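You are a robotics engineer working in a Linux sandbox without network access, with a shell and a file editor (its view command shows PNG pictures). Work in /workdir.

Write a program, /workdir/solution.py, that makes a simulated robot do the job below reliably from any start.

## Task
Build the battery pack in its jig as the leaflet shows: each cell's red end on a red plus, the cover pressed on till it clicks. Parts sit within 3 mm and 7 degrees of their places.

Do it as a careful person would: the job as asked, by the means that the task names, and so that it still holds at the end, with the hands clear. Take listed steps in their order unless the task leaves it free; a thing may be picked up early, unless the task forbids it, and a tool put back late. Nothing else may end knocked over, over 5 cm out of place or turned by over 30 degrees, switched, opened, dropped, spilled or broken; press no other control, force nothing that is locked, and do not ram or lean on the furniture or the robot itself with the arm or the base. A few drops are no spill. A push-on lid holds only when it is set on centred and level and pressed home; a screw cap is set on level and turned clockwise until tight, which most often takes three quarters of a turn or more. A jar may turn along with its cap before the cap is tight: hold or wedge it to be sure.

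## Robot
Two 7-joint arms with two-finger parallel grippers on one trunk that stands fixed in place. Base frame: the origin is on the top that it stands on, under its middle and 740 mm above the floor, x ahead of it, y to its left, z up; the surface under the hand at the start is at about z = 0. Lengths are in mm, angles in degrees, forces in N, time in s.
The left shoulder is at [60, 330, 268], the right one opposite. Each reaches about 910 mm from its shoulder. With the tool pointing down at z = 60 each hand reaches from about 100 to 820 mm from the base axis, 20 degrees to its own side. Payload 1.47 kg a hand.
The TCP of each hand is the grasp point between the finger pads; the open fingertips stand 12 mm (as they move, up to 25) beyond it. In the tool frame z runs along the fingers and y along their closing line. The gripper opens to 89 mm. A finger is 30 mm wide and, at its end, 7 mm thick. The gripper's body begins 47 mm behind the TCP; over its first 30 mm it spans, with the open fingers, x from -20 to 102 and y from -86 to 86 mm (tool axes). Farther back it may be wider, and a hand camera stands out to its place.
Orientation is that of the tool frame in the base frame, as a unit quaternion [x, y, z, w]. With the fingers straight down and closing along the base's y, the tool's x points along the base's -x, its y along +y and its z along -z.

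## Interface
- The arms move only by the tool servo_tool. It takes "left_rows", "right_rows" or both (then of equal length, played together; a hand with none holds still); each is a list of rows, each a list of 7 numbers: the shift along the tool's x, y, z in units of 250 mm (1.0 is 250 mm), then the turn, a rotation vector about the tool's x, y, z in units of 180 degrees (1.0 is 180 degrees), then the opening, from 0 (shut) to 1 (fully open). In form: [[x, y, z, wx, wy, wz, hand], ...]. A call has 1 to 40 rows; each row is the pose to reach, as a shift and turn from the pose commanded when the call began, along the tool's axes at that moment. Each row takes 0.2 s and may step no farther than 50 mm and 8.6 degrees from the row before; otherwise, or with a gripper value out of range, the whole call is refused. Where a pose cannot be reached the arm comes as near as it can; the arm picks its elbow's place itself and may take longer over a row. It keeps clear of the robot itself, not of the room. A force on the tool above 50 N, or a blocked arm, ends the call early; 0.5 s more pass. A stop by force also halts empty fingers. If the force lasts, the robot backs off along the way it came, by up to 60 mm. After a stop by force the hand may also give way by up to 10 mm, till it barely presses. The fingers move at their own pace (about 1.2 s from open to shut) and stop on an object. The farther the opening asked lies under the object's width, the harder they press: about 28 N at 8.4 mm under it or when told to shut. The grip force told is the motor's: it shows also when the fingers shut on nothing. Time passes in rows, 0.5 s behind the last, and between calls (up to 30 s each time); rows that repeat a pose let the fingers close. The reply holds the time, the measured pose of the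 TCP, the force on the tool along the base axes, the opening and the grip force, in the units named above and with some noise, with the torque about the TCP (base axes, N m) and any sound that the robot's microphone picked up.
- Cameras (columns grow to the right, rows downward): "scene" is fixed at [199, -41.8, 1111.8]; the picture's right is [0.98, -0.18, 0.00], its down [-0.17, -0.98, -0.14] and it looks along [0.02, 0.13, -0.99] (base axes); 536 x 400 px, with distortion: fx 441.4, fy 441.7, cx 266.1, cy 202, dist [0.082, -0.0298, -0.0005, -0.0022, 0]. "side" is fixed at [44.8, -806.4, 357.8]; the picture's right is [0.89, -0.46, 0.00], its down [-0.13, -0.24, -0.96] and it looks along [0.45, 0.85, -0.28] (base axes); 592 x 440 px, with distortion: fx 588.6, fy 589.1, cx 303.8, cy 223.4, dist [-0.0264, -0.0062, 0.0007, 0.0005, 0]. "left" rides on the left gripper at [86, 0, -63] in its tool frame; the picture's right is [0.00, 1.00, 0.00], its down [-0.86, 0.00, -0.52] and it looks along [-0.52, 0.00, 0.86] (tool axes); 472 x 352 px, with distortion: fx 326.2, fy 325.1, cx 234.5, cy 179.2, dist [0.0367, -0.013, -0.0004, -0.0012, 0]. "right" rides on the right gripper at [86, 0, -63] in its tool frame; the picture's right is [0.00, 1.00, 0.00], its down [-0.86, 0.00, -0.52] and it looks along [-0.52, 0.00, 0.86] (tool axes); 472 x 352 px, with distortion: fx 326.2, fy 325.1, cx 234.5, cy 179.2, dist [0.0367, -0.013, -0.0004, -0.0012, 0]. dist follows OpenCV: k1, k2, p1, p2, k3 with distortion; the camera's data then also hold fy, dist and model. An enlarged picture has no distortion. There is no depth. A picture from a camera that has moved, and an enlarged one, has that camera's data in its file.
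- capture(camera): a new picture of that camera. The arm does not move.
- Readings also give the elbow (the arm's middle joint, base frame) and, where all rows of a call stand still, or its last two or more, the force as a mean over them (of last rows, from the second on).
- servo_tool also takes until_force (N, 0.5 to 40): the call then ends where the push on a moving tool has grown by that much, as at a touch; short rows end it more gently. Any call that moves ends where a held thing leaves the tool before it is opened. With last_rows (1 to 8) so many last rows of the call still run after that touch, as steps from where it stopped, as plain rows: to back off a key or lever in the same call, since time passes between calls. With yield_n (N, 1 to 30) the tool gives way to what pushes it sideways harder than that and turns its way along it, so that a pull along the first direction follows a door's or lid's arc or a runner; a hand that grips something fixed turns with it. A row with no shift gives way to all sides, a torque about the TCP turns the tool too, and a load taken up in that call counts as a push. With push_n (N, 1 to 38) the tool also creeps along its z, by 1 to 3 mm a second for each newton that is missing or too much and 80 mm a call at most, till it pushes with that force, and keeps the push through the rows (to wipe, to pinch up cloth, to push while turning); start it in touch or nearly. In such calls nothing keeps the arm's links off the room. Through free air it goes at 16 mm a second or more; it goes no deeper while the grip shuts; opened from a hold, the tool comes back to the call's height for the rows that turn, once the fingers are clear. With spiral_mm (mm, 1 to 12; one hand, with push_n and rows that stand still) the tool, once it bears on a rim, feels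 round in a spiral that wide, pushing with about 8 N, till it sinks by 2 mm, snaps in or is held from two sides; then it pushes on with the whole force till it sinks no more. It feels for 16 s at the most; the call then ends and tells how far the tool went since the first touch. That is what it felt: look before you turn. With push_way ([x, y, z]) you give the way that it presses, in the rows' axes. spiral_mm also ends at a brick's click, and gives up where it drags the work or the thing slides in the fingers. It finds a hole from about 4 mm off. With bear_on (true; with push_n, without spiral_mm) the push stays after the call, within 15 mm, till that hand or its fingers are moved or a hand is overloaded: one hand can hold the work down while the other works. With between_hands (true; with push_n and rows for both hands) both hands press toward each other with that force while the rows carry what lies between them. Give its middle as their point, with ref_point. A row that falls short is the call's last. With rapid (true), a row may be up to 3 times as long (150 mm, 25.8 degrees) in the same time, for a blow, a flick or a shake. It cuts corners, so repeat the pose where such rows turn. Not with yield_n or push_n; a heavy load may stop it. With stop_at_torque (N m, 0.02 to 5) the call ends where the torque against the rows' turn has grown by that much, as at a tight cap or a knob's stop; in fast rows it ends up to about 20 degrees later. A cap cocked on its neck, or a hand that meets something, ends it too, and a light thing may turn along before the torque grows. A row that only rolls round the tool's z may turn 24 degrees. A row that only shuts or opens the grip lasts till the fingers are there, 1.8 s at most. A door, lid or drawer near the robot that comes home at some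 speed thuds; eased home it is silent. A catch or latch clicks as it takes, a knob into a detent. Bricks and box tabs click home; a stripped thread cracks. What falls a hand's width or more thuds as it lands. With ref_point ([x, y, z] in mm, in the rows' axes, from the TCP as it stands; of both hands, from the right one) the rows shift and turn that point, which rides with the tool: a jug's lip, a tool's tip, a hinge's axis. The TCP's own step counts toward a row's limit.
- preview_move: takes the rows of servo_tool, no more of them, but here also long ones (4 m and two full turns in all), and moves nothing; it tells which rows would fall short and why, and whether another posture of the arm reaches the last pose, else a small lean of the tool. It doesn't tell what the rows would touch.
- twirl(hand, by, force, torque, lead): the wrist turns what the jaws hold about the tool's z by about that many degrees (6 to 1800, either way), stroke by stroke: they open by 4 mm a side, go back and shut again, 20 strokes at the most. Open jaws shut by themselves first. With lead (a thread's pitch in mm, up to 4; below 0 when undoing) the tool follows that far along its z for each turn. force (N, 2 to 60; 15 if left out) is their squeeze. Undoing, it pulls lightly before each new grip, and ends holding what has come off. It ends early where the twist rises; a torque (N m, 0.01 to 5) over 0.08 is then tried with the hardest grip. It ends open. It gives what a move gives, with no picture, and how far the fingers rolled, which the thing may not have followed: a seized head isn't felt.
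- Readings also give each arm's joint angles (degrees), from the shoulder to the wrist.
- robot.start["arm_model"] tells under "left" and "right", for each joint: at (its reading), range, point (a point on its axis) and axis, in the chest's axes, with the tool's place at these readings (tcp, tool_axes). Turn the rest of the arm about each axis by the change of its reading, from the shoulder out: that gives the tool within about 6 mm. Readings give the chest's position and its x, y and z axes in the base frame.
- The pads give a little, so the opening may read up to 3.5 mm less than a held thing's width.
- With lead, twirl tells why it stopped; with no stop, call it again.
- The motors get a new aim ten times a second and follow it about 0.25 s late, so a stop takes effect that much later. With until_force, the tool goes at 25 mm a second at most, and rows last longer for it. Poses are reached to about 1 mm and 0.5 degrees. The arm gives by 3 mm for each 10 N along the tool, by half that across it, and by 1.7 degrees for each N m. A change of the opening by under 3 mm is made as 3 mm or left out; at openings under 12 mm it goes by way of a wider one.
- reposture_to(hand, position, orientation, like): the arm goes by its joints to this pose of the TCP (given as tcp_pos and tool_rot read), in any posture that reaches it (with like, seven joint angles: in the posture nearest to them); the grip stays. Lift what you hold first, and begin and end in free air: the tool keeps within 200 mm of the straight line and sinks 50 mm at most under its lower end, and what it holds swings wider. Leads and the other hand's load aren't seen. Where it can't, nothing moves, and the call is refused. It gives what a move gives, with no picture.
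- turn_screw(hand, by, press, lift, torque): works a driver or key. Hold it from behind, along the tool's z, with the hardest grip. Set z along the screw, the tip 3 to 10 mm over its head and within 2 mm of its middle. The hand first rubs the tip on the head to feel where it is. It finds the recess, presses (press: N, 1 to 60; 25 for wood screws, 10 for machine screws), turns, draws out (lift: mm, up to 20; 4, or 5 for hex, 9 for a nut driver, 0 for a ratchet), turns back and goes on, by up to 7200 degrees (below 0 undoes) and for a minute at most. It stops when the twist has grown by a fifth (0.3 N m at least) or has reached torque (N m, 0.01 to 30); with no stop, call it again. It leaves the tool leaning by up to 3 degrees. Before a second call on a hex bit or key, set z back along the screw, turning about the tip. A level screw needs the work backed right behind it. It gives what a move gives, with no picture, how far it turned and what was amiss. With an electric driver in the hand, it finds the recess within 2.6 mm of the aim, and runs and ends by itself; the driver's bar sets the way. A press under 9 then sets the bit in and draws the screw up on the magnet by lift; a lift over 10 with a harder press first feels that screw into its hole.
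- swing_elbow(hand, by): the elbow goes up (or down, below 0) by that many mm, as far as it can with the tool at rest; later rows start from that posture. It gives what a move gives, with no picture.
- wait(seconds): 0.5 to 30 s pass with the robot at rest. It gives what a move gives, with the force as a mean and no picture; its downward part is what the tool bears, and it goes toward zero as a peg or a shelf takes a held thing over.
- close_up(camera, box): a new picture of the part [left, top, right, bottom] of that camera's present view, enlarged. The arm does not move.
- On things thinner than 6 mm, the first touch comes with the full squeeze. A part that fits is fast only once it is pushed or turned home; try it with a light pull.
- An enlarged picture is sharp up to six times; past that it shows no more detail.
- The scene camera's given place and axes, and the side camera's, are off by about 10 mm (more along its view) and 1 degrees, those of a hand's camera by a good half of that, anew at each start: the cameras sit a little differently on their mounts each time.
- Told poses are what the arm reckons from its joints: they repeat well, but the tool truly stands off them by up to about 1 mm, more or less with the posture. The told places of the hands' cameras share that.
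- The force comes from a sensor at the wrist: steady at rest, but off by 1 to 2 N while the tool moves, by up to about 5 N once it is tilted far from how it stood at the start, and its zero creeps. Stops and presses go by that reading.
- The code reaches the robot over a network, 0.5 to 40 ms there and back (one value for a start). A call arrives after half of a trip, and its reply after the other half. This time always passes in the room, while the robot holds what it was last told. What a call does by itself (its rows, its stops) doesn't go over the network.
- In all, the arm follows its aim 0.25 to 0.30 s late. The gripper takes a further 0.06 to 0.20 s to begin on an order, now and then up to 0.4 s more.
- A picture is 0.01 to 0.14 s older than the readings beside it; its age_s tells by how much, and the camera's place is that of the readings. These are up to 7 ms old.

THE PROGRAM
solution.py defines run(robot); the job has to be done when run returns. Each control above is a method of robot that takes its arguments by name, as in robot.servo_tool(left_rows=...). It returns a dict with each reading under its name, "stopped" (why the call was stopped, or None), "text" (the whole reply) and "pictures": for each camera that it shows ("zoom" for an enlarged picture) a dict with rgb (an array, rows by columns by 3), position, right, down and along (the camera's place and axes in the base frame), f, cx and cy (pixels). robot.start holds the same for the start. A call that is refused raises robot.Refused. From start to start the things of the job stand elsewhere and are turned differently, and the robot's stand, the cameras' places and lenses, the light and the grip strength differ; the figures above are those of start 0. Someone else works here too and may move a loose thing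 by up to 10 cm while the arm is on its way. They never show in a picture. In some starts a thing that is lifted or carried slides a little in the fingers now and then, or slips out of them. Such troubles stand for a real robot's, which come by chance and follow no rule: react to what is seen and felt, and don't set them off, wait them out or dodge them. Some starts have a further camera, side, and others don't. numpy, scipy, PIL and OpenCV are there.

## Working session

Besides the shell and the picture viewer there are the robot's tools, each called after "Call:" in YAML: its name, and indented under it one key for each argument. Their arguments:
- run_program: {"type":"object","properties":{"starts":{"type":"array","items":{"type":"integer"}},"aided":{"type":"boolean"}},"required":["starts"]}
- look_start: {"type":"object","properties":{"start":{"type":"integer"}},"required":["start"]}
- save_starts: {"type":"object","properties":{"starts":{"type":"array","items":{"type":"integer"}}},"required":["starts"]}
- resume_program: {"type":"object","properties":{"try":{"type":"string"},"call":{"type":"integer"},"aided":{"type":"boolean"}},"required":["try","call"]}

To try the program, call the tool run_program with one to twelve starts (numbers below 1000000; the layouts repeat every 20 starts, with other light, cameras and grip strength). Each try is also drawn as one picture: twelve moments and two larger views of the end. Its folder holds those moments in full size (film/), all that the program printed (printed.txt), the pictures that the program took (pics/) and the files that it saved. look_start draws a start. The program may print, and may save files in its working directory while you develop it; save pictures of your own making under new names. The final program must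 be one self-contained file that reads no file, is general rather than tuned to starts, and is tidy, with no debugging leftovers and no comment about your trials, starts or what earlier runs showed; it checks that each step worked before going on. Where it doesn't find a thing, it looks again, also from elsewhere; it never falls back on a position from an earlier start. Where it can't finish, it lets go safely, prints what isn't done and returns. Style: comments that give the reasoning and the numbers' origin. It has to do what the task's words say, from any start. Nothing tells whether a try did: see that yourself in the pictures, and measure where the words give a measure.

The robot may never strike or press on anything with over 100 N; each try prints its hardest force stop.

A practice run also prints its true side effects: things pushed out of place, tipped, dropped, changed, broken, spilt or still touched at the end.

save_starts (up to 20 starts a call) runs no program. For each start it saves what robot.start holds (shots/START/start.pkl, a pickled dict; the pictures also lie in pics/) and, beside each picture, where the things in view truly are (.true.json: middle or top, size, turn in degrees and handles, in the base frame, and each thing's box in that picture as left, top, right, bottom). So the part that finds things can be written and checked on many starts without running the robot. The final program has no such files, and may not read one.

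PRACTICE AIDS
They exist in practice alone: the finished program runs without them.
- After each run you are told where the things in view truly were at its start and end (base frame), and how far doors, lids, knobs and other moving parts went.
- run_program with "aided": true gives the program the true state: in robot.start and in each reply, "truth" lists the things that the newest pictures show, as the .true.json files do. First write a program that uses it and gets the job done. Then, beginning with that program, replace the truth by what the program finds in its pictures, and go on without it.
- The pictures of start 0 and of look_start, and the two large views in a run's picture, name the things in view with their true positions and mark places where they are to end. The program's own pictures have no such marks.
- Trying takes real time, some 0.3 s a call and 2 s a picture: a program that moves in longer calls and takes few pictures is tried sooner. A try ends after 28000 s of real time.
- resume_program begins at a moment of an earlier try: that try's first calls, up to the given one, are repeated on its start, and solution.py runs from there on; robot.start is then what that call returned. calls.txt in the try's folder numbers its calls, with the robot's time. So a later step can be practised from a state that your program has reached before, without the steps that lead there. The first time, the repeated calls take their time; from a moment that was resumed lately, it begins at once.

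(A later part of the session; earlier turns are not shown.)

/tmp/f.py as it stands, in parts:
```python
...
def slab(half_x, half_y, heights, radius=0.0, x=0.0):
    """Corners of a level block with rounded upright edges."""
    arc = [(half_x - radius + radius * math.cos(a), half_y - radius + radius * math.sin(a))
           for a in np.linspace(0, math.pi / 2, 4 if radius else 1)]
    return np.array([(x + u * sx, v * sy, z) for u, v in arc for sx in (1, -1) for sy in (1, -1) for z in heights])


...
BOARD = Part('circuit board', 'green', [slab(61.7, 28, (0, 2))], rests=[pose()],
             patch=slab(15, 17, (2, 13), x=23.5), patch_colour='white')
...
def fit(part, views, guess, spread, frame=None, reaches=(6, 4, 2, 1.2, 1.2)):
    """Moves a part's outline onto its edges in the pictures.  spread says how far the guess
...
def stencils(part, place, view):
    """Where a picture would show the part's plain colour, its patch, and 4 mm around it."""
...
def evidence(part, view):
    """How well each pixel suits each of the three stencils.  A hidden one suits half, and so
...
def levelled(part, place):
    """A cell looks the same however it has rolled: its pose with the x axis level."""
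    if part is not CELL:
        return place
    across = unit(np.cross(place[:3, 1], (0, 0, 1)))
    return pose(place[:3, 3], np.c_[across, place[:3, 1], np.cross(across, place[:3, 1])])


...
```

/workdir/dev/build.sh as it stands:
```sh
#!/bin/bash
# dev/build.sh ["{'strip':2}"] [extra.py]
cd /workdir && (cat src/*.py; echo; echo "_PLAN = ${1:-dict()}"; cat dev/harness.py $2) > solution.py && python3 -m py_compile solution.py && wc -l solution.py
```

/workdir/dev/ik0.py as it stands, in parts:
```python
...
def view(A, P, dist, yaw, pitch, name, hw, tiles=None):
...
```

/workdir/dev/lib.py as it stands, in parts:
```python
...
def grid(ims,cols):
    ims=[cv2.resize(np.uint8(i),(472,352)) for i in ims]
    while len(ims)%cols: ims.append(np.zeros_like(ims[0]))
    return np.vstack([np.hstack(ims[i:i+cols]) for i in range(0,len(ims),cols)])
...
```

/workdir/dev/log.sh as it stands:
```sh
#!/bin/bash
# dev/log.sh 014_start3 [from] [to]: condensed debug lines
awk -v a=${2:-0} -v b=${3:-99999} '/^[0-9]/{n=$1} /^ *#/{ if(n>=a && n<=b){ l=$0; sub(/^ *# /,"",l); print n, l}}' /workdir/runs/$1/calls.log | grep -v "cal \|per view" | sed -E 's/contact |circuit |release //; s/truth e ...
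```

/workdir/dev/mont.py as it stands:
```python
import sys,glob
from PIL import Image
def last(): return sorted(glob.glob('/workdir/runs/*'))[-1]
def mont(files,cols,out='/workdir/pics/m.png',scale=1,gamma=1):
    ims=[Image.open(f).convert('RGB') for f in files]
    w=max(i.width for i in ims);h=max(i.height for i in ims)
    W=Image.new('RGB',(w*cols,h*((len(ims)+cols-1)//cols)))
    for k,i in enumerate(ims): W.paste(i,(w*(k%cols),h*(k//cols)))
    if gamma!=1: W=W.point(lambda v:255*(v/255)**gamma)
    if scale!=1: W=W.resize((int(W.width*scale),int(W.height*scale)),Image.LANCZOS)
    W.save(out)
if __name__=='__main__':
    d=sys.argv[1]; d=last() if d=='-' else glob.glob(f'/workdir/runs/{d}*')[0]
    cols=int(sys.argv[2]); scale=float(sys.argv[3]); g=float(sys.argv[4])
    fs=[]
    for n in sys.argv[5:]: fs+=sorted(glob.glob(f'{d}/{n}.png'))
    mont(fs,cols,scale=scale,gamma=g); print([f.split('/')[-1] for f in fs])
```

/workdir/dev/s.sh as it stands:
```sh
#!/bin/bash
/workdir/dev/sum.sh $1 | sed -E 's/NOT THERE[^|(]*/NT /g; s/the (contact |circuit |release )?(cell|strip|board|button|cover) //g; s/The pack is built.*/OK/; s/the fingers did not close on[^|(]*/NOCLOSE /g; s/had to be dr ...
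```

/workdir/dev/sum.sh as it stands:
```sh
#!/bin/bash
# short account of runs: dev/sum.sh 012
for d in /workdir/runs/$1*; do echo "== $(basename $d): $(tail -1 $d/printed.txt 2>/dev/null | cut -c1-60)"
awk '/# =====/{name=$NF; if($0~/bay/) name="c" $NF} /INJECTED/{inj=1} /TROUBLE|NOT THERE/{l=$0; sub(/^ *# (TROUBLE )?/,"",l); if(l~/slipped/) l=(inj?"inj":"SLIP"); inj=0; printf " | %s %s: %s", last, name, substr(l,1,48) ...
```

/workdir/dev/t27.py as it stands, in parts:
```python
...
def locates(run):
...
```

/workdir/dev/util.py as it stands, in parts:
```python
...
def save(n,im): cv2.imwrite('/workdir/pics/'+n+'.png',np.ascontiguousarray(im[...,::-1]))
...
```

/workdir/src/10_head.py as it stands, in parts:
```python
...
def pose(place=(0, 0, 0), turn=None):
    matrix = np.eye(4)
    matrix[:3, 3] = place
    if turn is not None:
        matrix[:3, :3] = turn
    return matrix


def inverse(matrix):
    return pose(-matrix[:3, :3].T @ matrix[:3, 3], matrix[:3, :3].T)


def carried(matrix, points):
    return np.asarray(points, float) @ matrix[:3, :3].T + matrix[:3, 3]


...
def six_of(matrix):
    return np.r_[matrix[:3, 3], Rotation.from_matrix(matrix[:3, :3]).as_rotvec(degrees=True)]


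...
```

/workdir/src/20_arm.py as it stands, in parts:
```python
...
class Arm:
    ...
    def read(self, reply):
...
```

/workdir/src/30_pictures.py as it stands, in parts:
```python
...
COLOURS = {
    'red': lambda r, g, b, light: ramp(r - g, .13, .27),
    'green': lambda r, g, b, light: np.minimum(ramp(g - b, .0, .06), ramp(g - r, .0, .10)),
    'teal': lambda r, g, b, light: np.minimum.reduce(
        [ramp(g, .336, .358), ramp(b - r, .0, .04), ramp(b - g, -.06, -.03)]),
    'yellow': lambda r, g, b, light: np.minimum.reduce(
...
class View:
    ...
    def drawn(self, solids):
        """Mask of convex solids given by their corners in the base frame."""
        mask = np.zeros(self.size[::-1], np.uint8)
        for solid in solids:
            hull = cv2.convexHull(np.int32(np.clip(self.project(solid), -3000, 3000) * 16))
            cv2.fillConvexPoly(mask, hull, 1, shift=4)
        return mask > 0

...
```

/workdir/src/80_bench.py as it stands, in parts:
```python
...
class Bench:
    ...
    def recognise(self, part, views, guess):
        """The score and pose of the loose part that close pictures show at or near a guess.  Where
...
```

```bash
cd /workdir && cat dev/harness.py dev/lib.py; cat dev/t33.py dev/t34.py dev/t31.py; python3 dev/mont.py 025_start203 5 0.56 1 pics/007* pics/010* pics/01[2-9]* pics/02[0-2]* pics/515* pics/519* pics/522* pics/525* pics/528* pics/53* pics/54* pics/55*
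```

```text
# ===== development harness (not part of the final program) =====
import pickle as _pk, time as _tm
class _Rec:
    def __init__(s, robot):
        s.fits = []; s._r = robot; s.start = robot.start; s.Refused = robot.Refused; s.log = [('start', {}, robot.start)]; s.f = open('calls.log', 'w')
    t = 0; due = None; carry = None
    def inject(s, fn, k):
        job = _JOB[-1]; arm = job.arm; rows = k['right_rows']
        if not arm.held_width or not _PLAN: return fn(**k)
        if s.carry is not job.origin:
            s.carry = job.origin; n = job.part.name.split()[-1]; s.due = None
            if _PLAN.get(n, 0) > 0 and _RNG.random() < _PLAN.get('p', .7):
                _PLAN[n] -= 1; s.due = s.t + _RNG.uniform(.6, 11)
        if s.due is None or s.t + .2 * len(rows) + .7 < s.due or 'push_n' in k: return fn(**k)
        i = int(np.clip((s.due - s.t) / .2, 0, len(rows) - 1)); s.due = None
        wide = (arm.held_width + 5) / 89
        new = rows[:i] + [r[:6] + [wide] for r in (rows[i:] + rows[-1:] * 3)[:3]]
        fn(right_rows=new[:40]); r = fn(right_rows=[[0] * 6 + [rows[0][6]]]); r['text'] += ' left the tool'
        print('   # INJECTED', file=s.f); return r
    def __getattr__(s, name):
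        fn = getattr(s._r, name)
        def call(**k):
            try:
                r = s.inject(fn, k) if name == 'servo_tool' and 'right_rows' in k else fn(**k)
                s.t = r.get('time', s.t)
            except s.Refused as e:
                s.log.append((name, k, str(e))); print(len(s.log)-1, name, 'REFUSED', e, {a: np.round(b, 1).tolist() for a, b in k.items() if a in ('position', 'like')}, file=s.f, flush=True); raise
            s.log.append((name, k, r))
            opt = {a: b for a, b in k.items() if not a.endswith('rows') and a not in ('hand', 'position', 'orientation', 'like', 'camera')}
            if 'right_tcp_pos' in r:
                extra = {a: b for a, b in r.items() if not a.startswith(('left', 'right_', 'chest', 'right joints')) and a not in ('stopped', 'text', 'time', 'truth', 'pictures')}
                print(len(s.log)-1, name[:5], opt or '', 't', r['time'], r['right_tcp_pos'], 'f', r['right_force'], 'w', r['right_gripper_width'], r['right_gripper_force'], 'q', np.round(r['right_joint angles']).astype(int).tolist(), (r['stopped'] or '')[:150], extra or '', file=s.f, flush=True)
            else:
                print(len(s.log)-1, name[:7], opt or '', r['text'][:220] if name == 'preview_move' else '', file=s.f, flush=True)
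            return r
        return call
_REC = None
_JOB = []; _init = Job.__init__
def _keep(self, robot): _init(self, robot); _JOB.append(self)
Job.__init__ = _keep
_take = Job.take; _STATES = {}
def _take2(self, part, place, sure):
    b = self.bench
    _STATES[len(_REC.log) - 1] = dict(part=part.name, place=place, shell=b.shell, loose=[(s, p.name, q) for s, p, q in b.loose], holders=b.holders, tall=self.room.tall, covered=self.room.covered, packed=[(p.name, q) for p, q in self.eye.packed], grooves=[(p.name, q) for p, q in self.grooves], barred=list(self.barred), joints=self.arm.joints)
    return _take(self, part, place, sure)
Job.take = _take2
def dbg(*a):
    a = [str(x).replace("np.float64", "") if isinstance(x, list) else x for x in a]
    if _REC is not None:
        with np.printoptions(precision=2, suppress=True, linewidth=200):
            print('   #', *a, file=_REC.f, flush=True)
_run = run
def run(robot):
    global _REC, _RNG
    _RNG = np.random.default_rng(int(abs(robot.start['right_tcp_pos'][0]) * 1000 + _PLAN.get('seed', 0)))
    _REC = _Rec(robot)
    import contextlib, traceback
    try:
        with contextlib.redirect_stdout(open('said.txt', 'w')) as out:
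            _run(_REC); out.flush()
        print(open('said.txt').read().split('\n')[-2][:80])
    except Exception as e:
        traceback.print_exc(file=_REC.f); _REC.f.flush(); print('CRASH', repr(e)[:90])
    finally:
        _pk.dump(_REC.log, open('log.pkl', 'wb')); _pk.dump(_REC.fits, open('fits.pkl', 'wb')); _pk.dump(_STATES, open('states.pkl', 'wb'))
def show(part, place, view, tag, *more, guess=None):
    im = np.ascontiguousarray(view.rgb[..., ::-1]).copy()
    pts, nrm, pix, ok = edges(part, place, view, 1.2)
    if len(pts):
        for p, q, o in zip(view.project(carried(place, pts)), pix, ok):
            cv2.circle(im, tuple(np.int32(p * 16)), 20, (255, 255, 255) if o and np.linalg.norm(p - q) < max(1, .5 * view.scale(carried(place, [part.middle]))[0]) else (255, 0, 255), -1, cv2.LINE_AA, 4)
    n = len(_REC.log) - 1
    _REC.fits.append((n, tag, part.name, place, view.tool, guess, view.eye.mount, view.eye.jig, [(k.name, p) for k, p in view.eye.packed], view.eye.gains))
    cv2.putText(im, f'{n} {tag} {more[0]:.2f}', (4, 14), 0, .5, (255, 255, 255), 1, cv2.LINE_AA)
    cv2.imwrite(f'fit{n:04d}_{len(_REC.fits):03d}_{tag}.png', im)
    tr = [r for _, _, r in _REC.log if isinstance(r, dict) and r.get('truth')]
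    err = ''
    if tr:
        c = carried(place, part.middle)
        ts = [t for t in tr[-1]['truth'] if part.name.split()[-1] in t['name']]
        if ts:
            t = min(ts, key=lambda t: np.linalg.norm(c - t['centre']))
            err = f"truth err {(c - t['centre']).round(1)} yaw {wrap(heading(place) - t['yaw']):.1f} tilt {t['tilt']}"
    dbg(tag, part.name, *[np.round(m, 2) for m in more], err)
def brief(entries):
    return ' '.join(f"[{s.part.name.split()[-1]} {s.score:.2f} {carried(s.place, s.part.middle).round().astype(int).tolist()} {heading(s.place):.0f} {slant(s.place):.0f}]" for s in entries)
import sys,glob,pickle,os
sys.path.insert(0,'/workdir/dev')
exec(''.join(open(f).read() for f in sorted(glob.glob('/workdir/src/*.py'))))
from util import save
np.set_printoptions(precision=2,suppress=True,linewidth=170)
def dbg(*a): pass
class Fake:
    def __init__(s,start): s.start=start
def load(prefix):
    d=glob.glob(f'/workdir/runs/{prefix}') or glob.glob(f'/workdir/runs/{prefix}*'); log=pickle.load(open(d[0]+'/log.pkl','rb'))
    r=Fake(log[0][2]); arm=Arm(r,'right'); eye=Eye(r,arm); views=[]; w=88.8
    for i,(n,k,rep) in enumerate(log):
        if isinstance(rep,dict) and 'right_gripper_width' in rep: arm.read(rep)
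        if n in('capture','close_up') and k['camera']=='right':
            v=View(list(rep['pictures'].values())[0],eye); v.truth=rep.get('truth'); v.call=i; views.append(v)
    eye.balance(views[:5])
    return log,arm,eye,views
def grid(ims,cols):
    ims=[cv2.resize(np.uint8(i),(472,352)) for i in ims]
    while len(ims)%cols: ims.append(np.zeros_like(ims[0]))
    return np.vstack([np.hstack(ims[i:i+cols]) for i in range(0,len(ims),cols)])
PAL=dict(red=(255,0,0),green=(0,255,0),teal=(0,200,255),yellow=(255,255,0),white=(255,255,255),dark=(70,0,70))
def classes(v): return np.clip(sum(v.colour(n)[...,None]*np.array(c) for n,c in PAL.items()),0,255)
__name__='x'; exec(open('/workdir/dev/t27.py').read())
def shares(v):
    rgb=cv2.GaussianBlur(v.rgb.astype(np.float32),(0,0),.7)*v.eye.gains
    return (rgb+5)/(rgb.sum(2,keepdims=True)+15)
out={}
for run in sys.argv[1:]:
    top=[];wood=[];side=[]
    try:
      for n,bench,part,vs,guess,old,ts in locates(run):
        if part is not STRIP or slant(old)>3: continue
        for v in vs:
            sh=shares(v)
            p=carried(old,lattice((-10,0,32),(10,0,32),1)); p=np.vstack([p]+[carried(old,lattice((a,0,19),(a+30,0,19),1)) for a in(-50,20)]); p=p[v.shows(p)]
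            if len(p): top.append(v.sample(sh,v.project(p))[0])
            w=(v.colour('wood')>.9)&(v.colour('yellow')<.1); w=cv2.erode(np.uint8(w),np.ones((7,7)))>0
            wood.append(sh[w][::7])
    except Exception as e: print(run,repr(e)[:50]); continue
    if not top: continue
    top=np.vstack(top); wood=np.vstack(wood); out[run]=(top,wood)
    f=lambda a:((a[:,1]-a[:,2])/(a[:,0]-a[:,2]+1e-6), a[:,1]-a[:,2])
    print(run[4:],'top hue',np.percentile(f(top)[0],(10,50)).round(2),'g-b',np.percentile(f(top)[1],(10,50)).round(2),'| wood hue',np.percentile(f(wood)[0],(50,99)).round(2),'g-b',np.percentile(f(wood)[1],(50,99)).round(2))
pickle.dump(out,open('/workdir/dev/hues.pkl','wb'))
# strip locates: error against the seat (where the guess is a seat) or truth
__name__='x'; exec(open('/workdir/dev/t27.py').read())
kind=sys.argv[1]
for run in sys.argv[2:]:
    o=[]
    for n,bench,part,vs,guess,old,ts in locates(run):
        if kind not in part.name: continue
        seats=[s for p in PANELS for s in p if s.part is part and alike(part,guess,bench.shell@s.seat,1,1)]
        if not seats: continue
        sc,pl=bench.recognise(part,vs,guess)
        d=six_of(inverse(guess@pose(part.middle))@levelled(part,pl)@pose(part.middle))
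        o.append('%d:%.2f %.1f(z%.1f)/%.0f'%(n,sc,np.linalg.norm(d[:3]),d[2],np.linalg.norm(d[3:])))
    print(run[4:],' '.join(o),flush=True)
# synthetic tilted parts: t31.py part count seed
exec(open('/workdir/dev/t27.py').read())
import copy
part=[p for p in PARTS if sys.argv[1] in p.name][0]; rng=np.random.default_rng(int(sys.argv[3]))
n,bench,_,vs,guess,old,ts=[e for e in locates('020_start21') if e[0]==559][0]; bench.eye.packed=[]; eye=bench.eye; eye.leaflets=[]
COL={STRIP:((215,180,50),None),CELL:((70,150,85),(190,55,50)),BOARD:((55,110,65),(235,230,220)),BUTTON:((170,50,45),None),COVER:((70,125,125),(25,28,30))}[part]
def render(tool,place,zoom):
    v=copy.copy(vs[0]); v.__dict__.pop('hidden',None); v.tool=tool; v.colours={}; v.layers={}; v.lens=v.lens.copy()
    if zoom:
        px=v.project(carried(place,[part.middle]))[0]; v.lens[:2,2]+=v.size/2-px+rng.normal(0,15,2)
    else: v.lens=eye.whole.lens
    im=np.zeros(v.rgb.shape,np.float32)+np.array((100,116,135))
    im[v.drawn([carried(place,s) for s in part.solids])]=COL[0]
    if part.patches: im[v.drawn([carried(place,s) for s in part.patches])]=COL[1]
    v.rgb=np.uint8(np.clip(cv2.GaussianBlur(im,(0,0),.8)/eye.gains+rng.normal(0,2,im.shape),0,255)); return v
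bad=0; T=0
for k in range(int(sys.argv[2])):
    roll={STRIP:rng.uniform(-110,110),CELL:0,BOARD:rng.uniform(-30,30),BUTTON:rng.uniform(50,130),COVER:rng.uniform(-25,25)}[part]; pitch=rng.uniform(-1,1)*(40 if part is CELL else 20)
    R=rot('z',rng.uniform(0,360))@(rot('x',pitch) if part is CELL else rot('y',pitch)@rot('x',roll))
    if part is BUTTON: R=rot('z',rng.uniform(0,360))@rot('x',roll)@rot('z',rng.choice([0,90])+rng.uniform(-15,15))
    place=pose((400,100,0),R)@pose(-part.middle); place=raised(place,rng.uniform(0,8)-carried(place,np.vstack(part.solids))[:,2].min())
    seen=[e for t in ((270,150,-25),(300,0,15)) for e in sightings(part,render(pose((t[0]+100,t[1],380),downward(0,t[2])),place,0)) if e[0]>.33]
    if not seen: print(k,'UNSEEN roll %.0f pitch %.0f'%(roll,pitch)); continue
    guess=max(seen,key=lambda e:e[0])[1]; yaw=bearing(guess[:3,part.long_axis]) if part is not BUTTON else -81; turns=[(45,135),(45,225),(135,315),(225,315)][rng.integers(4)]
    V=[render(pose(carried(guess,part.middle),downward(yaw+t,0))@pose(-carried(eye.mount,(0,-12,225))),place,1) for t in turns]
    t0=time.time(); sc,pl=bench.recognise(part,V,guess); T+=time.time()-t0
    if not alike(part,pl,levelled(part,place),2,5): bad+=1; print(k,'BAD %.2f roll %.0f pitch %.0f'%(sc,roll,pitch),np.array(min((apart(levelled(part,t)@pose(part.middle),levelled(part,place)@pose(part.middle)) for t in twins(part,pl)),key=lambda e:e[1])),turns)
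print(part.name,'bad',bad,'mean time %.1f'%(T/int(sys.argv[2])))
['007_right.png', '014_right.png', '018_right.png', '021_right.png', '515_right.png', '519_right.png', '522_right.png', '525_right.png', '528_right.png', '531_right.png', '538_right.png', '541_right.png', '544_right.png', '547_right.png', '551_right.png', '555_zoom.png', '558_zoom.png']
```

View /workdir/pics/m.png

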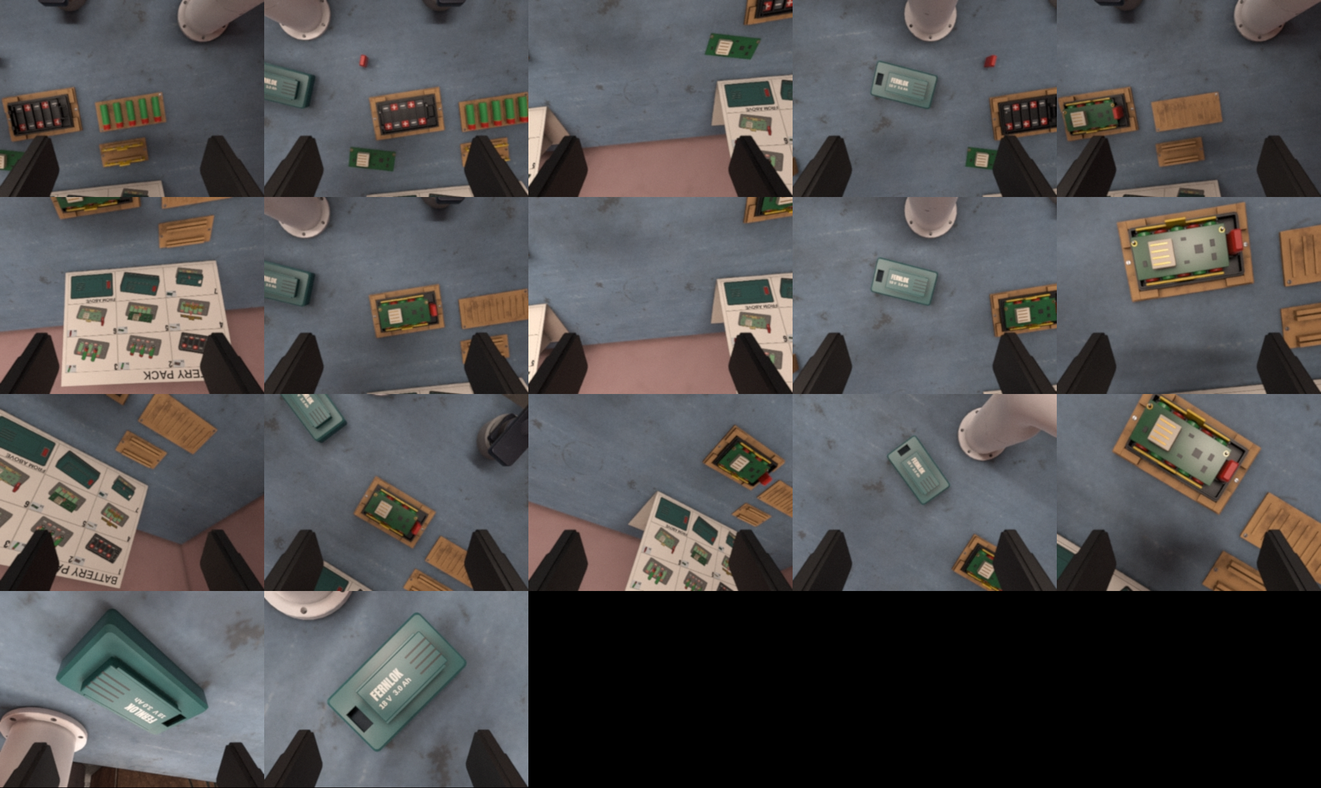

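```bash
cd /workdir && cp solution.py solution_v25.py && cp -r src src_v25 && dev/build.sh && cat dev/t27.py
```

```text
1824 solution.py
# replays locate calls: t27.py run[,run] [max score] [calls]
__name__='x'; exec(open('/workdir/dev/t20.py').read())
P={p.name:p for p in PARTS}
def locates(run):
    log,arm,eye,views,room,shell=prep(run); fits=pickle.load(open(f'/workdir/runs/{run}/fits.pkl','rb'))
    bench=Bench(arm,eye,room); bench.shell=shell
    for n,g in itertools.groupby((f for f in fits if f[1]=='locate'),key=lambda f:f[0]):
        g=list(g); _,_,name,place,_,guess,eye.mount,eye.jig,packed,eye.gains=g[0]; eye.packed=[(P[a],b) for a,b in packed]
        vs=[v for v in views if v.call<=n][-len(g):]
        for v in vs: v.layers={}
        tr=vs[-1].truth or []
        yield n,bench,P[name],vs,guess,place,[t for t in tr if name.split()[-1] in t['name']]
def err(part,place,ts):
    if not ts: return ''
    c=carried(place,part.middle); t=min(ts,key=lambda t:np.linalg.norm(c-t['centre']))
    return f"E {(c-t['centre']).round(1)} yaw {wrap(heading(place)-t['yaw']):.0f} slant {slant(place):.0f}/{t['tilt']}"
if len(sys.argv)>1 and 't27' in sys.argv[0]:
  for run in sys.argv[1].split(','):
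    for n,bench,part,vs,guess,old,ts in locates(run):
        if len(sys.argv)>3 and str(n) not in sys.argv[3].split(','): continue
        t0=time.time(); sc,pl=bench.recognise(part,vs,guess)
        if sc<float(sys.argv[2]): print(run,n,part.name.split()[-1],'%.2f'%sc,carried(pl,part.middle).round(),err(part,pl,ts),'%.0fs'%(time.time()-t0))
```

Call:
run_program:
  starts: [203,209]

```text
start 203: the program ran to its end; ended at 825 s after 585 calls; force stops 0; side effects: none; picture: runs/026_start203/film.png
truly, at the start (base frame, mm): battery cell middle [292.0, 216.0, 15.0], turned -81.0 degrees; battery cell middle [298.0, 184.0, 15.0], turned -81.0 degrees; battery cell middle [303.0, 151.0, 15.0], turned -81.0 degrees; battery cell middle [308.0, 118.0, 15.0], turned -81.0 degrees; battery cell middle [313.0, 86.0, 15.0], turned -81.0 degrees; contact strip middle [392.0, 130.0, 20.0], turned -81.0 degrees; contact strip middle [432.0, 136.0, 20.0], turned -81.0 degrees; circuit board middle [433.0, -169.0, 7.0], turned -97.0 degrees; release button middle [175.0, -184.0, 23.0], turned 78.0 degrees; battery cover middle [232.0, -395.0, 21.0], turned 76.0 degrees; battery leaflet middle [608.0, 34.0, 133.0], turned -84.0 degrees; battery lower shell middle [308.0, -76.0, 22.0], turned -81.0 degrees
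truly, at the end (base frame, mm): battery cell middle [314.0, -107.0, 19.0], turned 99.0 degrees; battery cell middle [306.0, -63.0, 19.0], turned 99.0 degrees; battery cell middle [318.0, -129.0, 19.0], turned -81.0 degrees; battery cell middle [310.0, -85.0, 19.0], turned -81.0 degrees; battery cell middle [303.0, -42.0, 19.0], turned -81.0 degrees; contact strip middle [345.0, -79.0, 26.0], turned -81.0 degrees; contact strip middle [275.0, -91.0, 26.0], turned -81.0 degrees; circuit board middle [311.0, -85.0, 37.0], turned -81.0 degrees; release button middle [299.0, -16.0, 33.0], turned 99.0 degrees; battery cover middle [309.0, -76.0, 39.0], turned -81.0 degrees; battery lower shell middle [309.0, -76.0, 22.0], turned -81.0 degrees; battery leaflet middle [608.0, 34.0, 133.0], turned -84.0 degrees
The pack is built and its cover has clicked.

start 209: the program ran to its end; ended at 1021 s after 684 calls; force stops 0; side effects: none; picture: runs/026_start209/film.png
truly, at the start (base frame, mm): battery cell middle [292.0, 216.0, 15.0], turned -81.0 degrees; battery cell middle [298.0, 184.0, 15.0], turned -81.0 degrees; battery cell middle [303.0, 151.0, 15.0], turned -81.0 degrees; battery cell middle [308.0, 118.0, 15.0], turned -81.0 degrees; battery cell middle [313.0, 86.0, 15.0], turned -81.0 degrees; contact strip middle [392.0, 130.0, 20.0], turned -81.0 degrees; contact strip middle [432.0, 136.0, 20.0], turned -81.0 degrees; circuit board middle [435.0, -143.0, 7.0], turned 86.0 degrees; release button middle [184.0, -24.0, 23.0], turned 29.0 degrees; battery cover middle [296.0, -314.0, 21.0], turned 159.0 degrees; battery lower shell middle [308.0, -76.0, 22.0], turned -81.0 degrees; battery leaflet middle [616.0, -31.0, 133.0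], turned -80.0 degrees
truly, at the end (base frame, mm): battery cell middle [313.0, -106.0, 19.0], turned 99.0 degrees; battery cell middle [306.0, -62.0, 19.0], turned 99.0 degrees; battery cell middle [317.0, -129.0, 19.0], turned -81.0 degrees; battery cell middle [310.0, -84.0, 19.0], turned -82.0 degrees; battery cell middle [303.0, -41.0, 19.0], turned -81.0 degrees; contact strip middle [345.0, -79.0, 26.0], turned -81.0 degrees; contact strip middle [273.0, -90.0, 26.0], turned -81.0 degrees; circuit board middle [310.0, -84.0, 37.0], turned -81.0 degrees; release button middle [299.0, -15.0, 33.0], turned 99.0 degrees; battery cover middle [308.0, -76.0, 39.0], turned -81.0 degrees; battery lower shell middle [308.0, -76.0, 22.0], turned -81.0 degrees; battery leaflet middle [616.0, -31.0, 133.0], turned -80.0 degrees
The pack is built and its cover has clicked.
```

```bash
cd /workdir && dev/s.sh 026; W=140 dev/log.sh 026_start209 380 620 | grep -i "locate\|loose\|seen\|\[" | head -50; cat dev/t20.py | head -30
```

```text
== 026_start203: OK
 | 468 cover: Trouble('no loose cover was seen') | 490 cover: Trouble('no loose cover was seen')
  extra: button 2
== 026_start209: OK
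 | 405 board: Trouble('is not where it was e | 434 board: NT | 434 board: Trouble('no loose circuit board was seen') | 460 board: NT | 460 board: Trouble('no loose circuit board was seen') | 489 board: NT | 489 board: Trouble('no loose circuit board was seen') | 518 board: NT | 518 board: Trouble('no loose circuit board was seen') | 547 board: NT | 547 board: Trouble('no loose circuit board was seen')
  extra:
382 hand board 0.95 [-0.18 -0.21 0.08 -0.02 0. -0.03] 
391 hand board 0.88 [-0.43 -0.03 0.36 0.01 0.09 0.08] 
394 lowered (0, 0) [-0.1 0.12 -1.18] 0 [-0.2 -0.1 0.7]
405 locate board 0.25 
427 loose [board 0.58 [311, -85, 32] -81 0] [cover 0.58 [295, -314, 21] 159 0] [button 0.53 [181, -16, 13] 29 90]
434 locate board 0.22 
434 TROUBLE Trouble('no loose board was seen')
453 loose [cover 0.69 [295, -314, 21] 159 0] [board 0.49 [311, -84, 32] -80 0] [button 0.72 [183, -24, 23] 32 0]
460 locate board 0.21 
460 TROUBLE Trouble('no loose board was seen')
482 loose [cover 0.70 [295, -312, 21] 159 0] [board 0.57 [311, -84, 32] -81 0] [button 0.66 [184, -23, 23] 22 0]
489 locate board 0.27 
489 TROUBLE Trouble('no loose board was seen')
511 loose [cover 0.60 [295, -314, 21] 159 0] [board 0.58 [311, -84, 32] -81 0] [button 0.51 [182, -16, 13] 26 90]
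518 locate board 0.23 
518 TROUBLE Trouble('no loose board was seen')
540 loose [cover 0.60 [295, -313, 21] 159 0] [board 0.58 [311, -84, 32] -81 0] [button 0.52 [185, -24, 23] 22 0]
547 locate board 0.28 
547 TROUBLE Trouble('no loose board was seen')
566 loose [cover 0.69 [295, -314, 21] 159 0] [board 0.50 [311, -84, 32] -81 0] [button 0.72 [183, -24, 23] 32 0]
573 locate board 0.28 
580 locate button 0.73 
591 STEADY [(36.83), (36.72)] 0.0
598 near button 0.92 [-0.13 -0.44 -0. -0. -0. -1.53] 
605 hand button 0.9 [-0.03 0.22 0.02 0.37 -0. -0.21] 
613 hand button 0.93 [0.07 0.05 0. -0.01 -0. 0.] 
616 lowered (0, 0) [0.35 0.22 -0.14] 0 [-0.2 0. 1.]
exec(open('/workdir/dev/lib.py').read())
import time
from util import truth
PARTS=[CELL,STRIP,BOARD,BUTTON,COVER]
def prep(run):
    log,arm,eye,views=load(run)
    room=Room(arm,[arm.kinematics.shoulder,np.array([60,330,268.])])
    shell=[s for v in views[:5] if (s:=find_shell(v)) is not None][0]
    n=[i for i,v in enumerate(views) if i>=5 and v.call<40 and find_shell(v) is not None]; shell,sc=calibrate(eye,[views[i] for i in n[:4]],shell); shell,sc=calibrate(eye,[views[i] for i in n],shell)
    eye.leaflets=room.map_ground(views[:5])
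    return log,arm,eye,views,room,shell
if __name__=='__main__':
  for run in sys.argv[1:]:
    log,arm,eye,views,room,shell=prep(run)
    T=truth(int(run.split('start')[1])%20); t0=time.time()
    for part in PARTS:
        good={};bad=[]
        for v in views[:5]:
            for sc,pl in sightings(part,v):
                c=carried(pl,part.middle)
                ts=[t for t in T if t['name'].endswith(part.name.split()[-1])]
                t=min(ts,key=lambda t:np.linalg.norm(c-t['centre'])); e=np.linalg.norm(c-t['centre'])
                dy=wrap(heading(pl)-t['yaw']); dy=(dy+90)%180-90 if part in(STRIP,BUTTON) else dy
                if e<8 and abs(dy)<15 and slant(pl)<5: good.setdefault(tuple(t['centre']),[]).append(f'{sc:.2f}/{e:.0f}')
                elif sc>.4: bad.append((round(sc,2),'shell' if np.linalg.norm(c[:2]-shell[:2,3])<80 else int(e),int(slant(pl)),int(dy)))
        print(run,part.name,[' '.join(g) for g in good.values()],'BAD',str(sorted(bad,key=lambda b:-b[0])[:4]).replace('np.float64',''))
    print('time',round(time.time()-t0,1))
```

```bash
cd /workdir && cat > dev/t40.py <<'EOF'
# terms of the score at seats
__name__='x'; exec(open('/workdir/dev/t27.py').read())
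kind=sys.argv[1]; ims=[]
def terms(part,place,view):
    return [cv2.mean(evidence(part, view), mask)[k] if mask.any() else .5 for k, mask in enumerate(cv2.split(stencils(part, place, view).view(np.uint8)))]
for run in sys.argv[2:]:
    for n,bench,part,vs,guess,old,ts in locates(run):
        if kind not in part.name: continue
        sc,pl=bench.recognise(part,vs,guess)
        _,sup=fit(part,vs,pl,(.01,)*6,reaches=(2.5,))
        d=six_of(inverse(guess@pose(part.middle))@levelled(part,pl)@pose(part.middle))
        print(run[4:],n,'%.2f'%sc,'sup %.2f'%sup,[np.round(terms(part,pl,v),2).tolist() for v in vs],d.round(1),flush=True)
        for v in vs: ims+= [v.rgb, np.uint8(255*np.clip(evidence(part,v),0,1))[...,[1,0,2]]*np.array([1,1,.3])]
from PIL import Image
Image.fromarray(grid(ims[:16],4)).resize((1320,int(1320/4/472*352)*((min(len(ims),16)+3)//4))).save('/workdir/pics/m.png')
EOF
python3 dev/t40.py board 026_start209
for r in runs/02[1346]_*; do grep -h "# locate" $r/calls.log | awk -v r=${r#runs/} '{ n=""; for(i=3;i<=NF;i++){ if($i ~ /^[0-9.]+$/){print n, $i, r; break} else n=$i } }'; done | sort -k1,1 -k2,2n | awk '{c[$1]++; if(c[$1]<=9) o[$1]=o[$1]" "$2"("substr($3,10)")"; a[$1,c[$1]]=$2} END{for(k in o) print k, "n",c[k],"median",a[k,int(c[k]/2)], o[k]}'
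```

```text
start209 357 0.37 sup 0.79 [[0.89, 0.58, 1.0], [0.53, 0.12, 1.0]] [ 0.3 -1.5 -0.  -0.  -0.  -0.2]
start209 405 0.25 sup 0.71 [[0.63, 0.14, 0.84], [0.91, 0.24, 0.79]] [ 0.3 -0.  -1.3 -0.   0.2  0.3]
start209 434 0.22 sup 0.72 [[0.9, 0.23, 0.79], [0.64, 0.01, 0.83]] [-0.3 -0.4  3.7 -0.1  0.6  0.2]
start209 460 0.21 sup 0.70 [[0.91, 0.26, 0.8], [0.4, 0.1, 0.81]] [ 0.2 -0.5  3.2 -0.4  0.1 -0.5]
start209 489 0.27 sup 0.78 [[0.9, 0.25, 0.8], [0.76, 0.12, 0.84]] [ 0.3 -0.9  3.1  0.6  0.3 -0.2]
start209 518 0.23 sup 0.72 [[0.9, 0.25, 0.8], [0.65, 0.03, 0.84]] [ 0.  -1.4  3.5 -0.2  0.5  0.5]
start209 547 0.28 sup 0.67 [[0.91, 0.37, 0.8], [0.42, 0.54, 0.82]] [ 0.3 -0.9  3.6 -0.5  0.1  0.6]
start209 573 0.28 sup 0.77 [[0.9, 0.22, 0.78], [0.76, 0.23, 0.84]] [ 0.5 -0.6  3.2  0.3  0.3 -0.1]
strip n 266 median 0.7  0.27(102) 0.27(102) 0.29(102) 0.29(102) 0.29(102) 0.29(102) 0.29(102) 0.29(102) 0.33(102)
cell n 625 median 0.78  0.57(118) 0.57(118) 0.59(111) 0.59(111) 0.63(118) 0.63(118) 0.64(12) 0.64(12) 0.64(17)
board n 154 median 0.53  0.19(102) 0.19(102) 0.21(209) 0.21(209) 0.22(209) 0.22(209) 0.23(209) 0.23(209) 0.25(209)
cover n 190 median 0.66  0.19(116) 0.19(116) 0.4(121) 0.4(121) 0.41(109) 0.41(109) 0.42(103) 0.42(103) 0.45(17)
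button n 142 median 0.78  0.63(130) 0.63(130) 0.64(103) 0.64(103) 0.64(114) 0.64(114) 0.65(101) 0.65(101) 0.65(102)
```

View /workdir/pics/m.png

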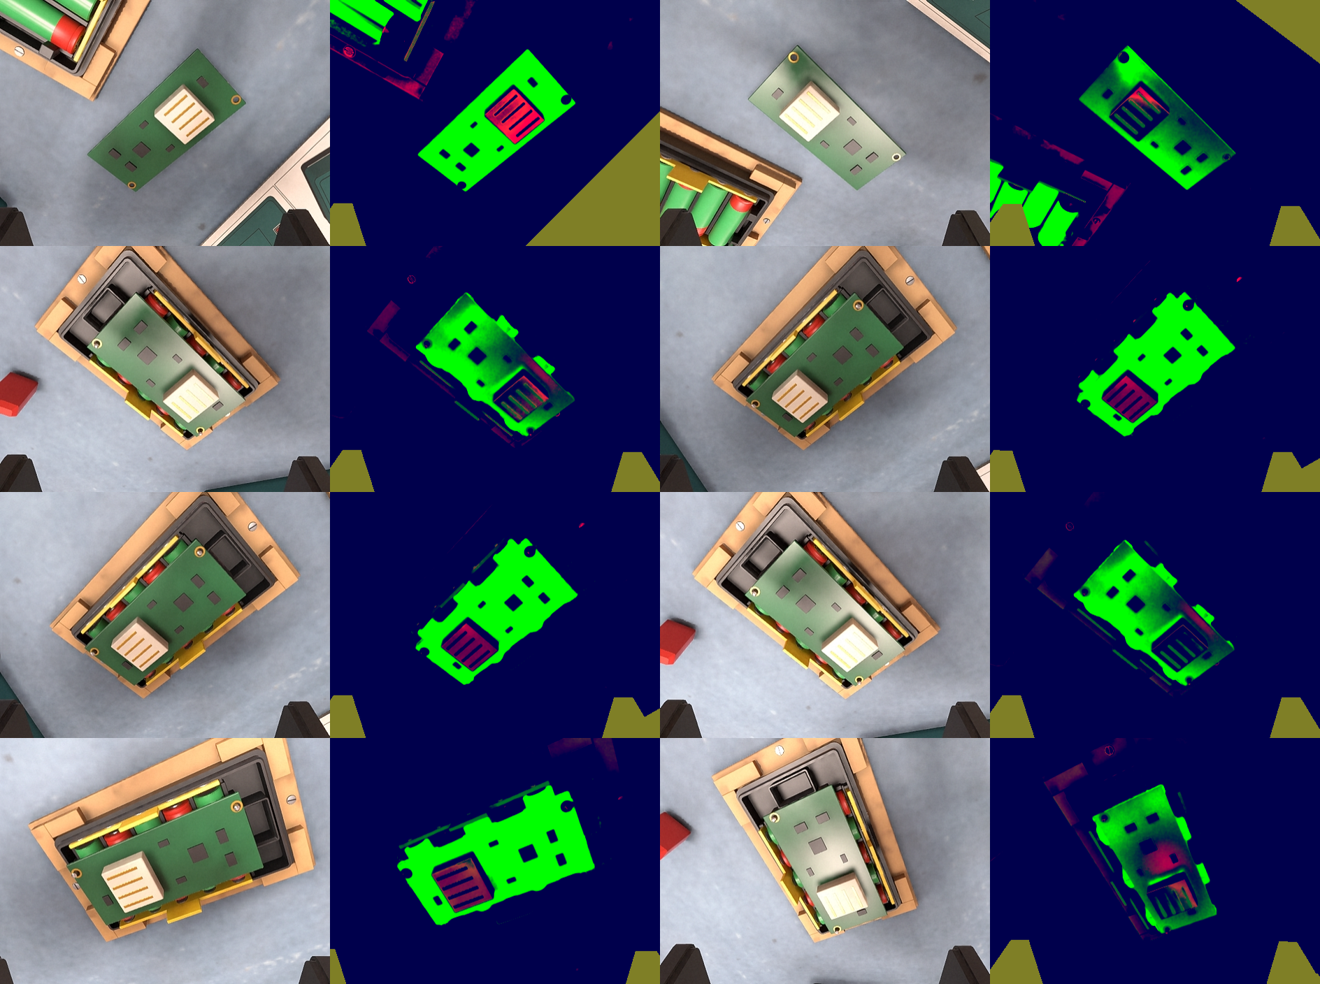

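```bash
cd /workdir && nproc && ls runs/*/log.pkl | sed 's/runs\///; s/\/log.pkl//' | awk -F_start '{r[$2]=$0} END{for(k in r) print r[k]}' | sort | tr '\n' ' '; cat > dev/t41.py <<'EOF'
# connector and board colours per view
__name__='x'; exec(open('/workdir/dev/t27.py').read())
def chans(v,clip):
    rgb=cv2.GaussianBlur(v.rgb.astype(np.float32),(0,0),.7)*v.eye.gains
    if clip: rgb=np.minimum(rgb,255*v.eye.gains.min())
    total=rgb.sum(2)+15; sh=(rgb.transpose(2,0,1)+5)/total
    b=total[COLOURS['bench'](*sh,1)>.5]; level=np.median(b) if b.size>total.size/20 else 300
    return sh,total/level,level
run=sys.argv[1]; o=[]
for n,bench,part,vs,guess,old,ts in locates(run):
    if part is not BOARD or len(o)>=4: continue
    for v in vs:
        sh,li,level=chans(v,1)
        top=v.drawn([carried(old,slab(12,14,(13,),x=23.5))]); m=top&(li>np.percentile(li[top],50))
        o.append('%3d L%.2f rg%+.3f rb%+.3f'%(level,np.median(li[m]),np.median((sh[0]-sh[1])[m]),np.median((sh[0]-sh[2])[m])))
print(run[4:].ljust(8),bench.eye.gains.round(2),' | '.join(o))
EOF
ls -d runs/02[1346]_* | sed 's/runs\///' | xargs -P 8 -n 1 python3 dev/t41.py 2>&1 | sort
```

```text
2
008_start10 008_start15 008_start7 015_start0 015_start1 015_start16 015_start19 015_start3 015_start5 016_start11 016_start25 016_start8 016_start9 017_start13 017_start14 017_start18 017_start20 017_start36 019_start6 020_start21 020_start22 020_start24 020_start27 020_start30 021_start101 021_start102 021_start105 021_start106 021_start109 022_start100 022_start103 022_start104 022_start107 022_start108 022_start110 023_start111 023_start112 023_start113 023_start114 023_start115 023_start117 023_start120 023_start121 023_start130 024_start116 024_start118 024_start119 024_start12 024_start17 024_start39 026_start203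 026_start209 start100 [0.95 0.98 1.08] 337 L1.71 rg+0.015 rb+0.033 | 328 L1.61 rg+0.023 rb+0.043 | 391 L1.76 rg+0.006 rb+0.014 | 394 L1.56 rg+0.025 rb+0.045
start101 [0.98 1.   1.02] 449 L1.63 rg+0.007 rb+0.013 | 461 L1.57 rg+0.011 rb+0.022 | 495 L1.54 rg-0.000 rb-0.000 | 440 L1.58 rg+0.018 rb+0.031
start102 [0.95 0.99 1.07] 496 L1.49 rg-0.000 rb-0.000 | 444 L1.60 rg-0.000 rb-0.001 | 454 L1.33 rg+0.014 rb+0.029 | 517 L1.42 rg-0.000 rb+0.008
start103 [0.99 0.99 1.02] 405 L1.55 rg+0.013 rb+0.026 | 400 L1.65 rg+0.006 rb+0.015 | 457 L1.47 rg+0.012 rb+0.023 | 455 L1.31 rg+0.024 rb+0.041
start104 [0.98 0.98 1.03] 324 L1.78 rg+0.011 rb+0.024 | 325 L1.71 rg+0.015 rb+0.030 | 348 L1.58 rg+0.018 rb+0.034 | 333 L1.80 rg+0.010 rb+0.022
start105 [0.93 1.   1.08] 466 L1.55 rg-0.000 rb-0.000 | 513 L1.41 rg-0.000 rb-0.000 | 478 L1.12 rg+0.028 rb+0.048 | 437 L1.60 rg+0.002 rb+0.006
start106 [0.98 0.98 1.04] 348 L1.58 rg+0.015 rb+0.086 | 358 L1.64 rg+0.013 rb+0.034 | 367 L1.51 rg+0.013 rb+0.027 | 391 L1.61 rg+0.011 rb+0.024
start107 [1.01 0.99 1.  ] 425 L1.62 rg+0.012 rb+0.024 | 453 L1.68 rg+0.002 rb+0.013 | 456 L1.54 rg+0.009 rb+0.020 | 530 L1.24 rg+0.023 rb+0.038
start108 [0.92 0.99 1.11] 402 L1.67 rg+0.010 rb+0.023 | 417 L1.71 rg-0.000 rb+0.001 | 461 L1.52 rg+0.001 rb+0.018 | 441 L1.61 rg-0.000 rb+0.004
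start109 [0.97 1.01 1.02] 397 L1.72 rg+0.008 rb+0.021 | 413 L1.78 rg+0.004 rb+0.015 | 464 L1.62 rg-0.000 rb+0.008 | 449 L1.42 rg+0.015 rb+0.029
start111 [1.   0.99 1.01] 368 L1.67 rg+0.012 rb+0.028 | 373 L1.78 rg+0.008 rb+0.019 | 372 L1.49 rg+0.017 rb+0.033 | 415 L1.64 rg+0.011 rb+0.028
start112 [0.96 1.   1.05] 432 L1.67 rg+0.011 rb+0.020 | 427 L1.66 rg+0.012 rb+0.022 | 425 L1.66 rg+0.020 rb+0.035 | 373 L1.71 rg+0.024 rb+0.042
start113 [0.93 0.99 1.09] 423 L1.61 rg+0.007 rb+0.032 | 422 L1.58 rg+0.012 rb+0.028 | 438 L1.52 rg+0.014 rb+0.027 | 449 L1.45 rg+0.021 rb+0.035
start114 [0.96 0.99 1.05] 412 L1.74 rg+0.001 rb+0.011 | 424 L1.75 rg-0.001 rb+0.002 | 501 L1.49 rg-0.001 rb-0.000 | 448 L1.41 rg+0.014 rb+0.031
start115 [1. 1. 1.] 457 L1.59 rg+0.007 rb+0.018 | 462 L1.62 rg-0.002 rb-0.000 | 513 L1.45 rg+0.002 rb+0.009 | 479 L1.36 rg+0.017 rb+0.034
start116 [0.96 0.98 1.06] 374 L1.69 rg+0.018 rb+0.033 | 359 L1.76 rg+0.013 rb+0.025 | 373 L1.86 rg+0.009 rb+0.019 | 357 L1.68 rg+0.024 rb+0.042
start116 [0.96 0.98 1.06] 376 L1.70 rg+0.017 rb+0.033 | 377 L1.76 rg+0.013 rb+0.025 | 359 L1.69 rg+0.024 rb+0.041 | 400 L1.87 rg-0.001 rb-0.001
start117 [1.03 0.99 0.98] 413 L1.59 rg+0.011 rb+0.023 | 423 L1.69 rg+0.005 rb+0.011 | 426 L1.44 rg+0.017 rb+0.031 | 448 L1.27 rg+0.023 rb+0.036
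start118 [1.   0.99 1.01] 297 L1.77 rg+0.015 rb+0.039 | 368 L1.74 rg+0.010 rb+0.028 | 430 L1.55 rg+0.025 rb+0.043 | 387 L1.62 rg+0.018 rb+0.033
start118 [1.   0.99 1.01] 330 L1.71 rg+0.016 rb+0.037 | 367 L1.72 rg+0.012 rb+0.032 | 431 L1.56 rg+0.018 rb+0.033 | 437 L1.55 rg+0.024 rb+0.040
start119 [0.97 0.98 1.05] 383 L1.74 rg+0.014 rb+0.028 | 365 L1.71 rg+0.015 rb+0.031 | 386 L1.80 rg+0.009 rb+0.016 | 372 L1.73 rg+0.016 rb+0.030
start119 [0.98 0.98 1.05] 386 L1.73 rg+0.015 rb+0.029 | 367 L1.70 rg+0.017 rb+0.032 | 410 L1.68 rg+0.017 rb+0.033 | 349 L1.67 rg+0.018 rb+0.033
start12  [0.94 0.98 1.1 ] 444 L1.64 rg-0.000 rb+0.002 | 432 L1.69 rg-0.000 rb-0.000 | 436 L1.67 rg-0.000 rb+0.003 | 438 L1.67 rg-0.000 rb-0.000
start120 [0.97 1.   1.04] 426 L1.57 rg+0.013 rb+0.035 | 421 L1.63 rg+0.013 rb+0.027 | 508 L1.48 rg-0.000 rb-0.000 | 514 L1.44 rg+0.002 rb+0.017
start121 [0.95 0.98 1.08] 432 L1.63 rg+0.009 rb+0.022 | 457 L1.55 rg+0.010 rb+0.024 | 477 L1.55 rg-0.000 rb-0.000 | 413 L1.56 rg+0.018 rb+0.036
start130 [0.97 0.99 1.04] 383 L1.57 rg+0.011 rb+0.025 | 369 L1.61 rg+0.009 rb+0.026 | 432 L1.42 rg+0.008 rb+0.021 | 402 L1.17 rg+0.018 rb+0.033
start17  [0.96 0.98 1.07] 407 L1.63 rg+0.014 rb+0.028 | 417 L1.69 rg+0.006 rb+0.013 | 420 L1.66 rg+0.017 rb+0.034 | 394 L1.69 rg+0.024 rb+0.045
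start203 [0.9  1.01 1.11] 377 L1.46 rg+0.010 rb+0.025 | 383 L1.73 rg-0.002 rb+0.008 | 420 L1.51 rg+0.003 rb+0.017 | 385 L1.26 rg+0.015 rb+0.030
start209 [0.9  1.02 1.11] 473 L1.49 rg-0.000 rb-0.000 | 501 L1.40 rg-0.000 rb-0.000 | 527 L1.33 rg-0.000 rb-0.000 | 482 L1.23 rg+0.017 rb+0.034
start39  [0.97 0.98 1.06] 331 L1.78 rg+0.008 rb+0.020 | 392 L1.72 rg+0.009 rb+0.022 | 424 L1.70 rg+0.005 rb+0.016 | 397 L1.50 rg+0.022 rb+0.038
```

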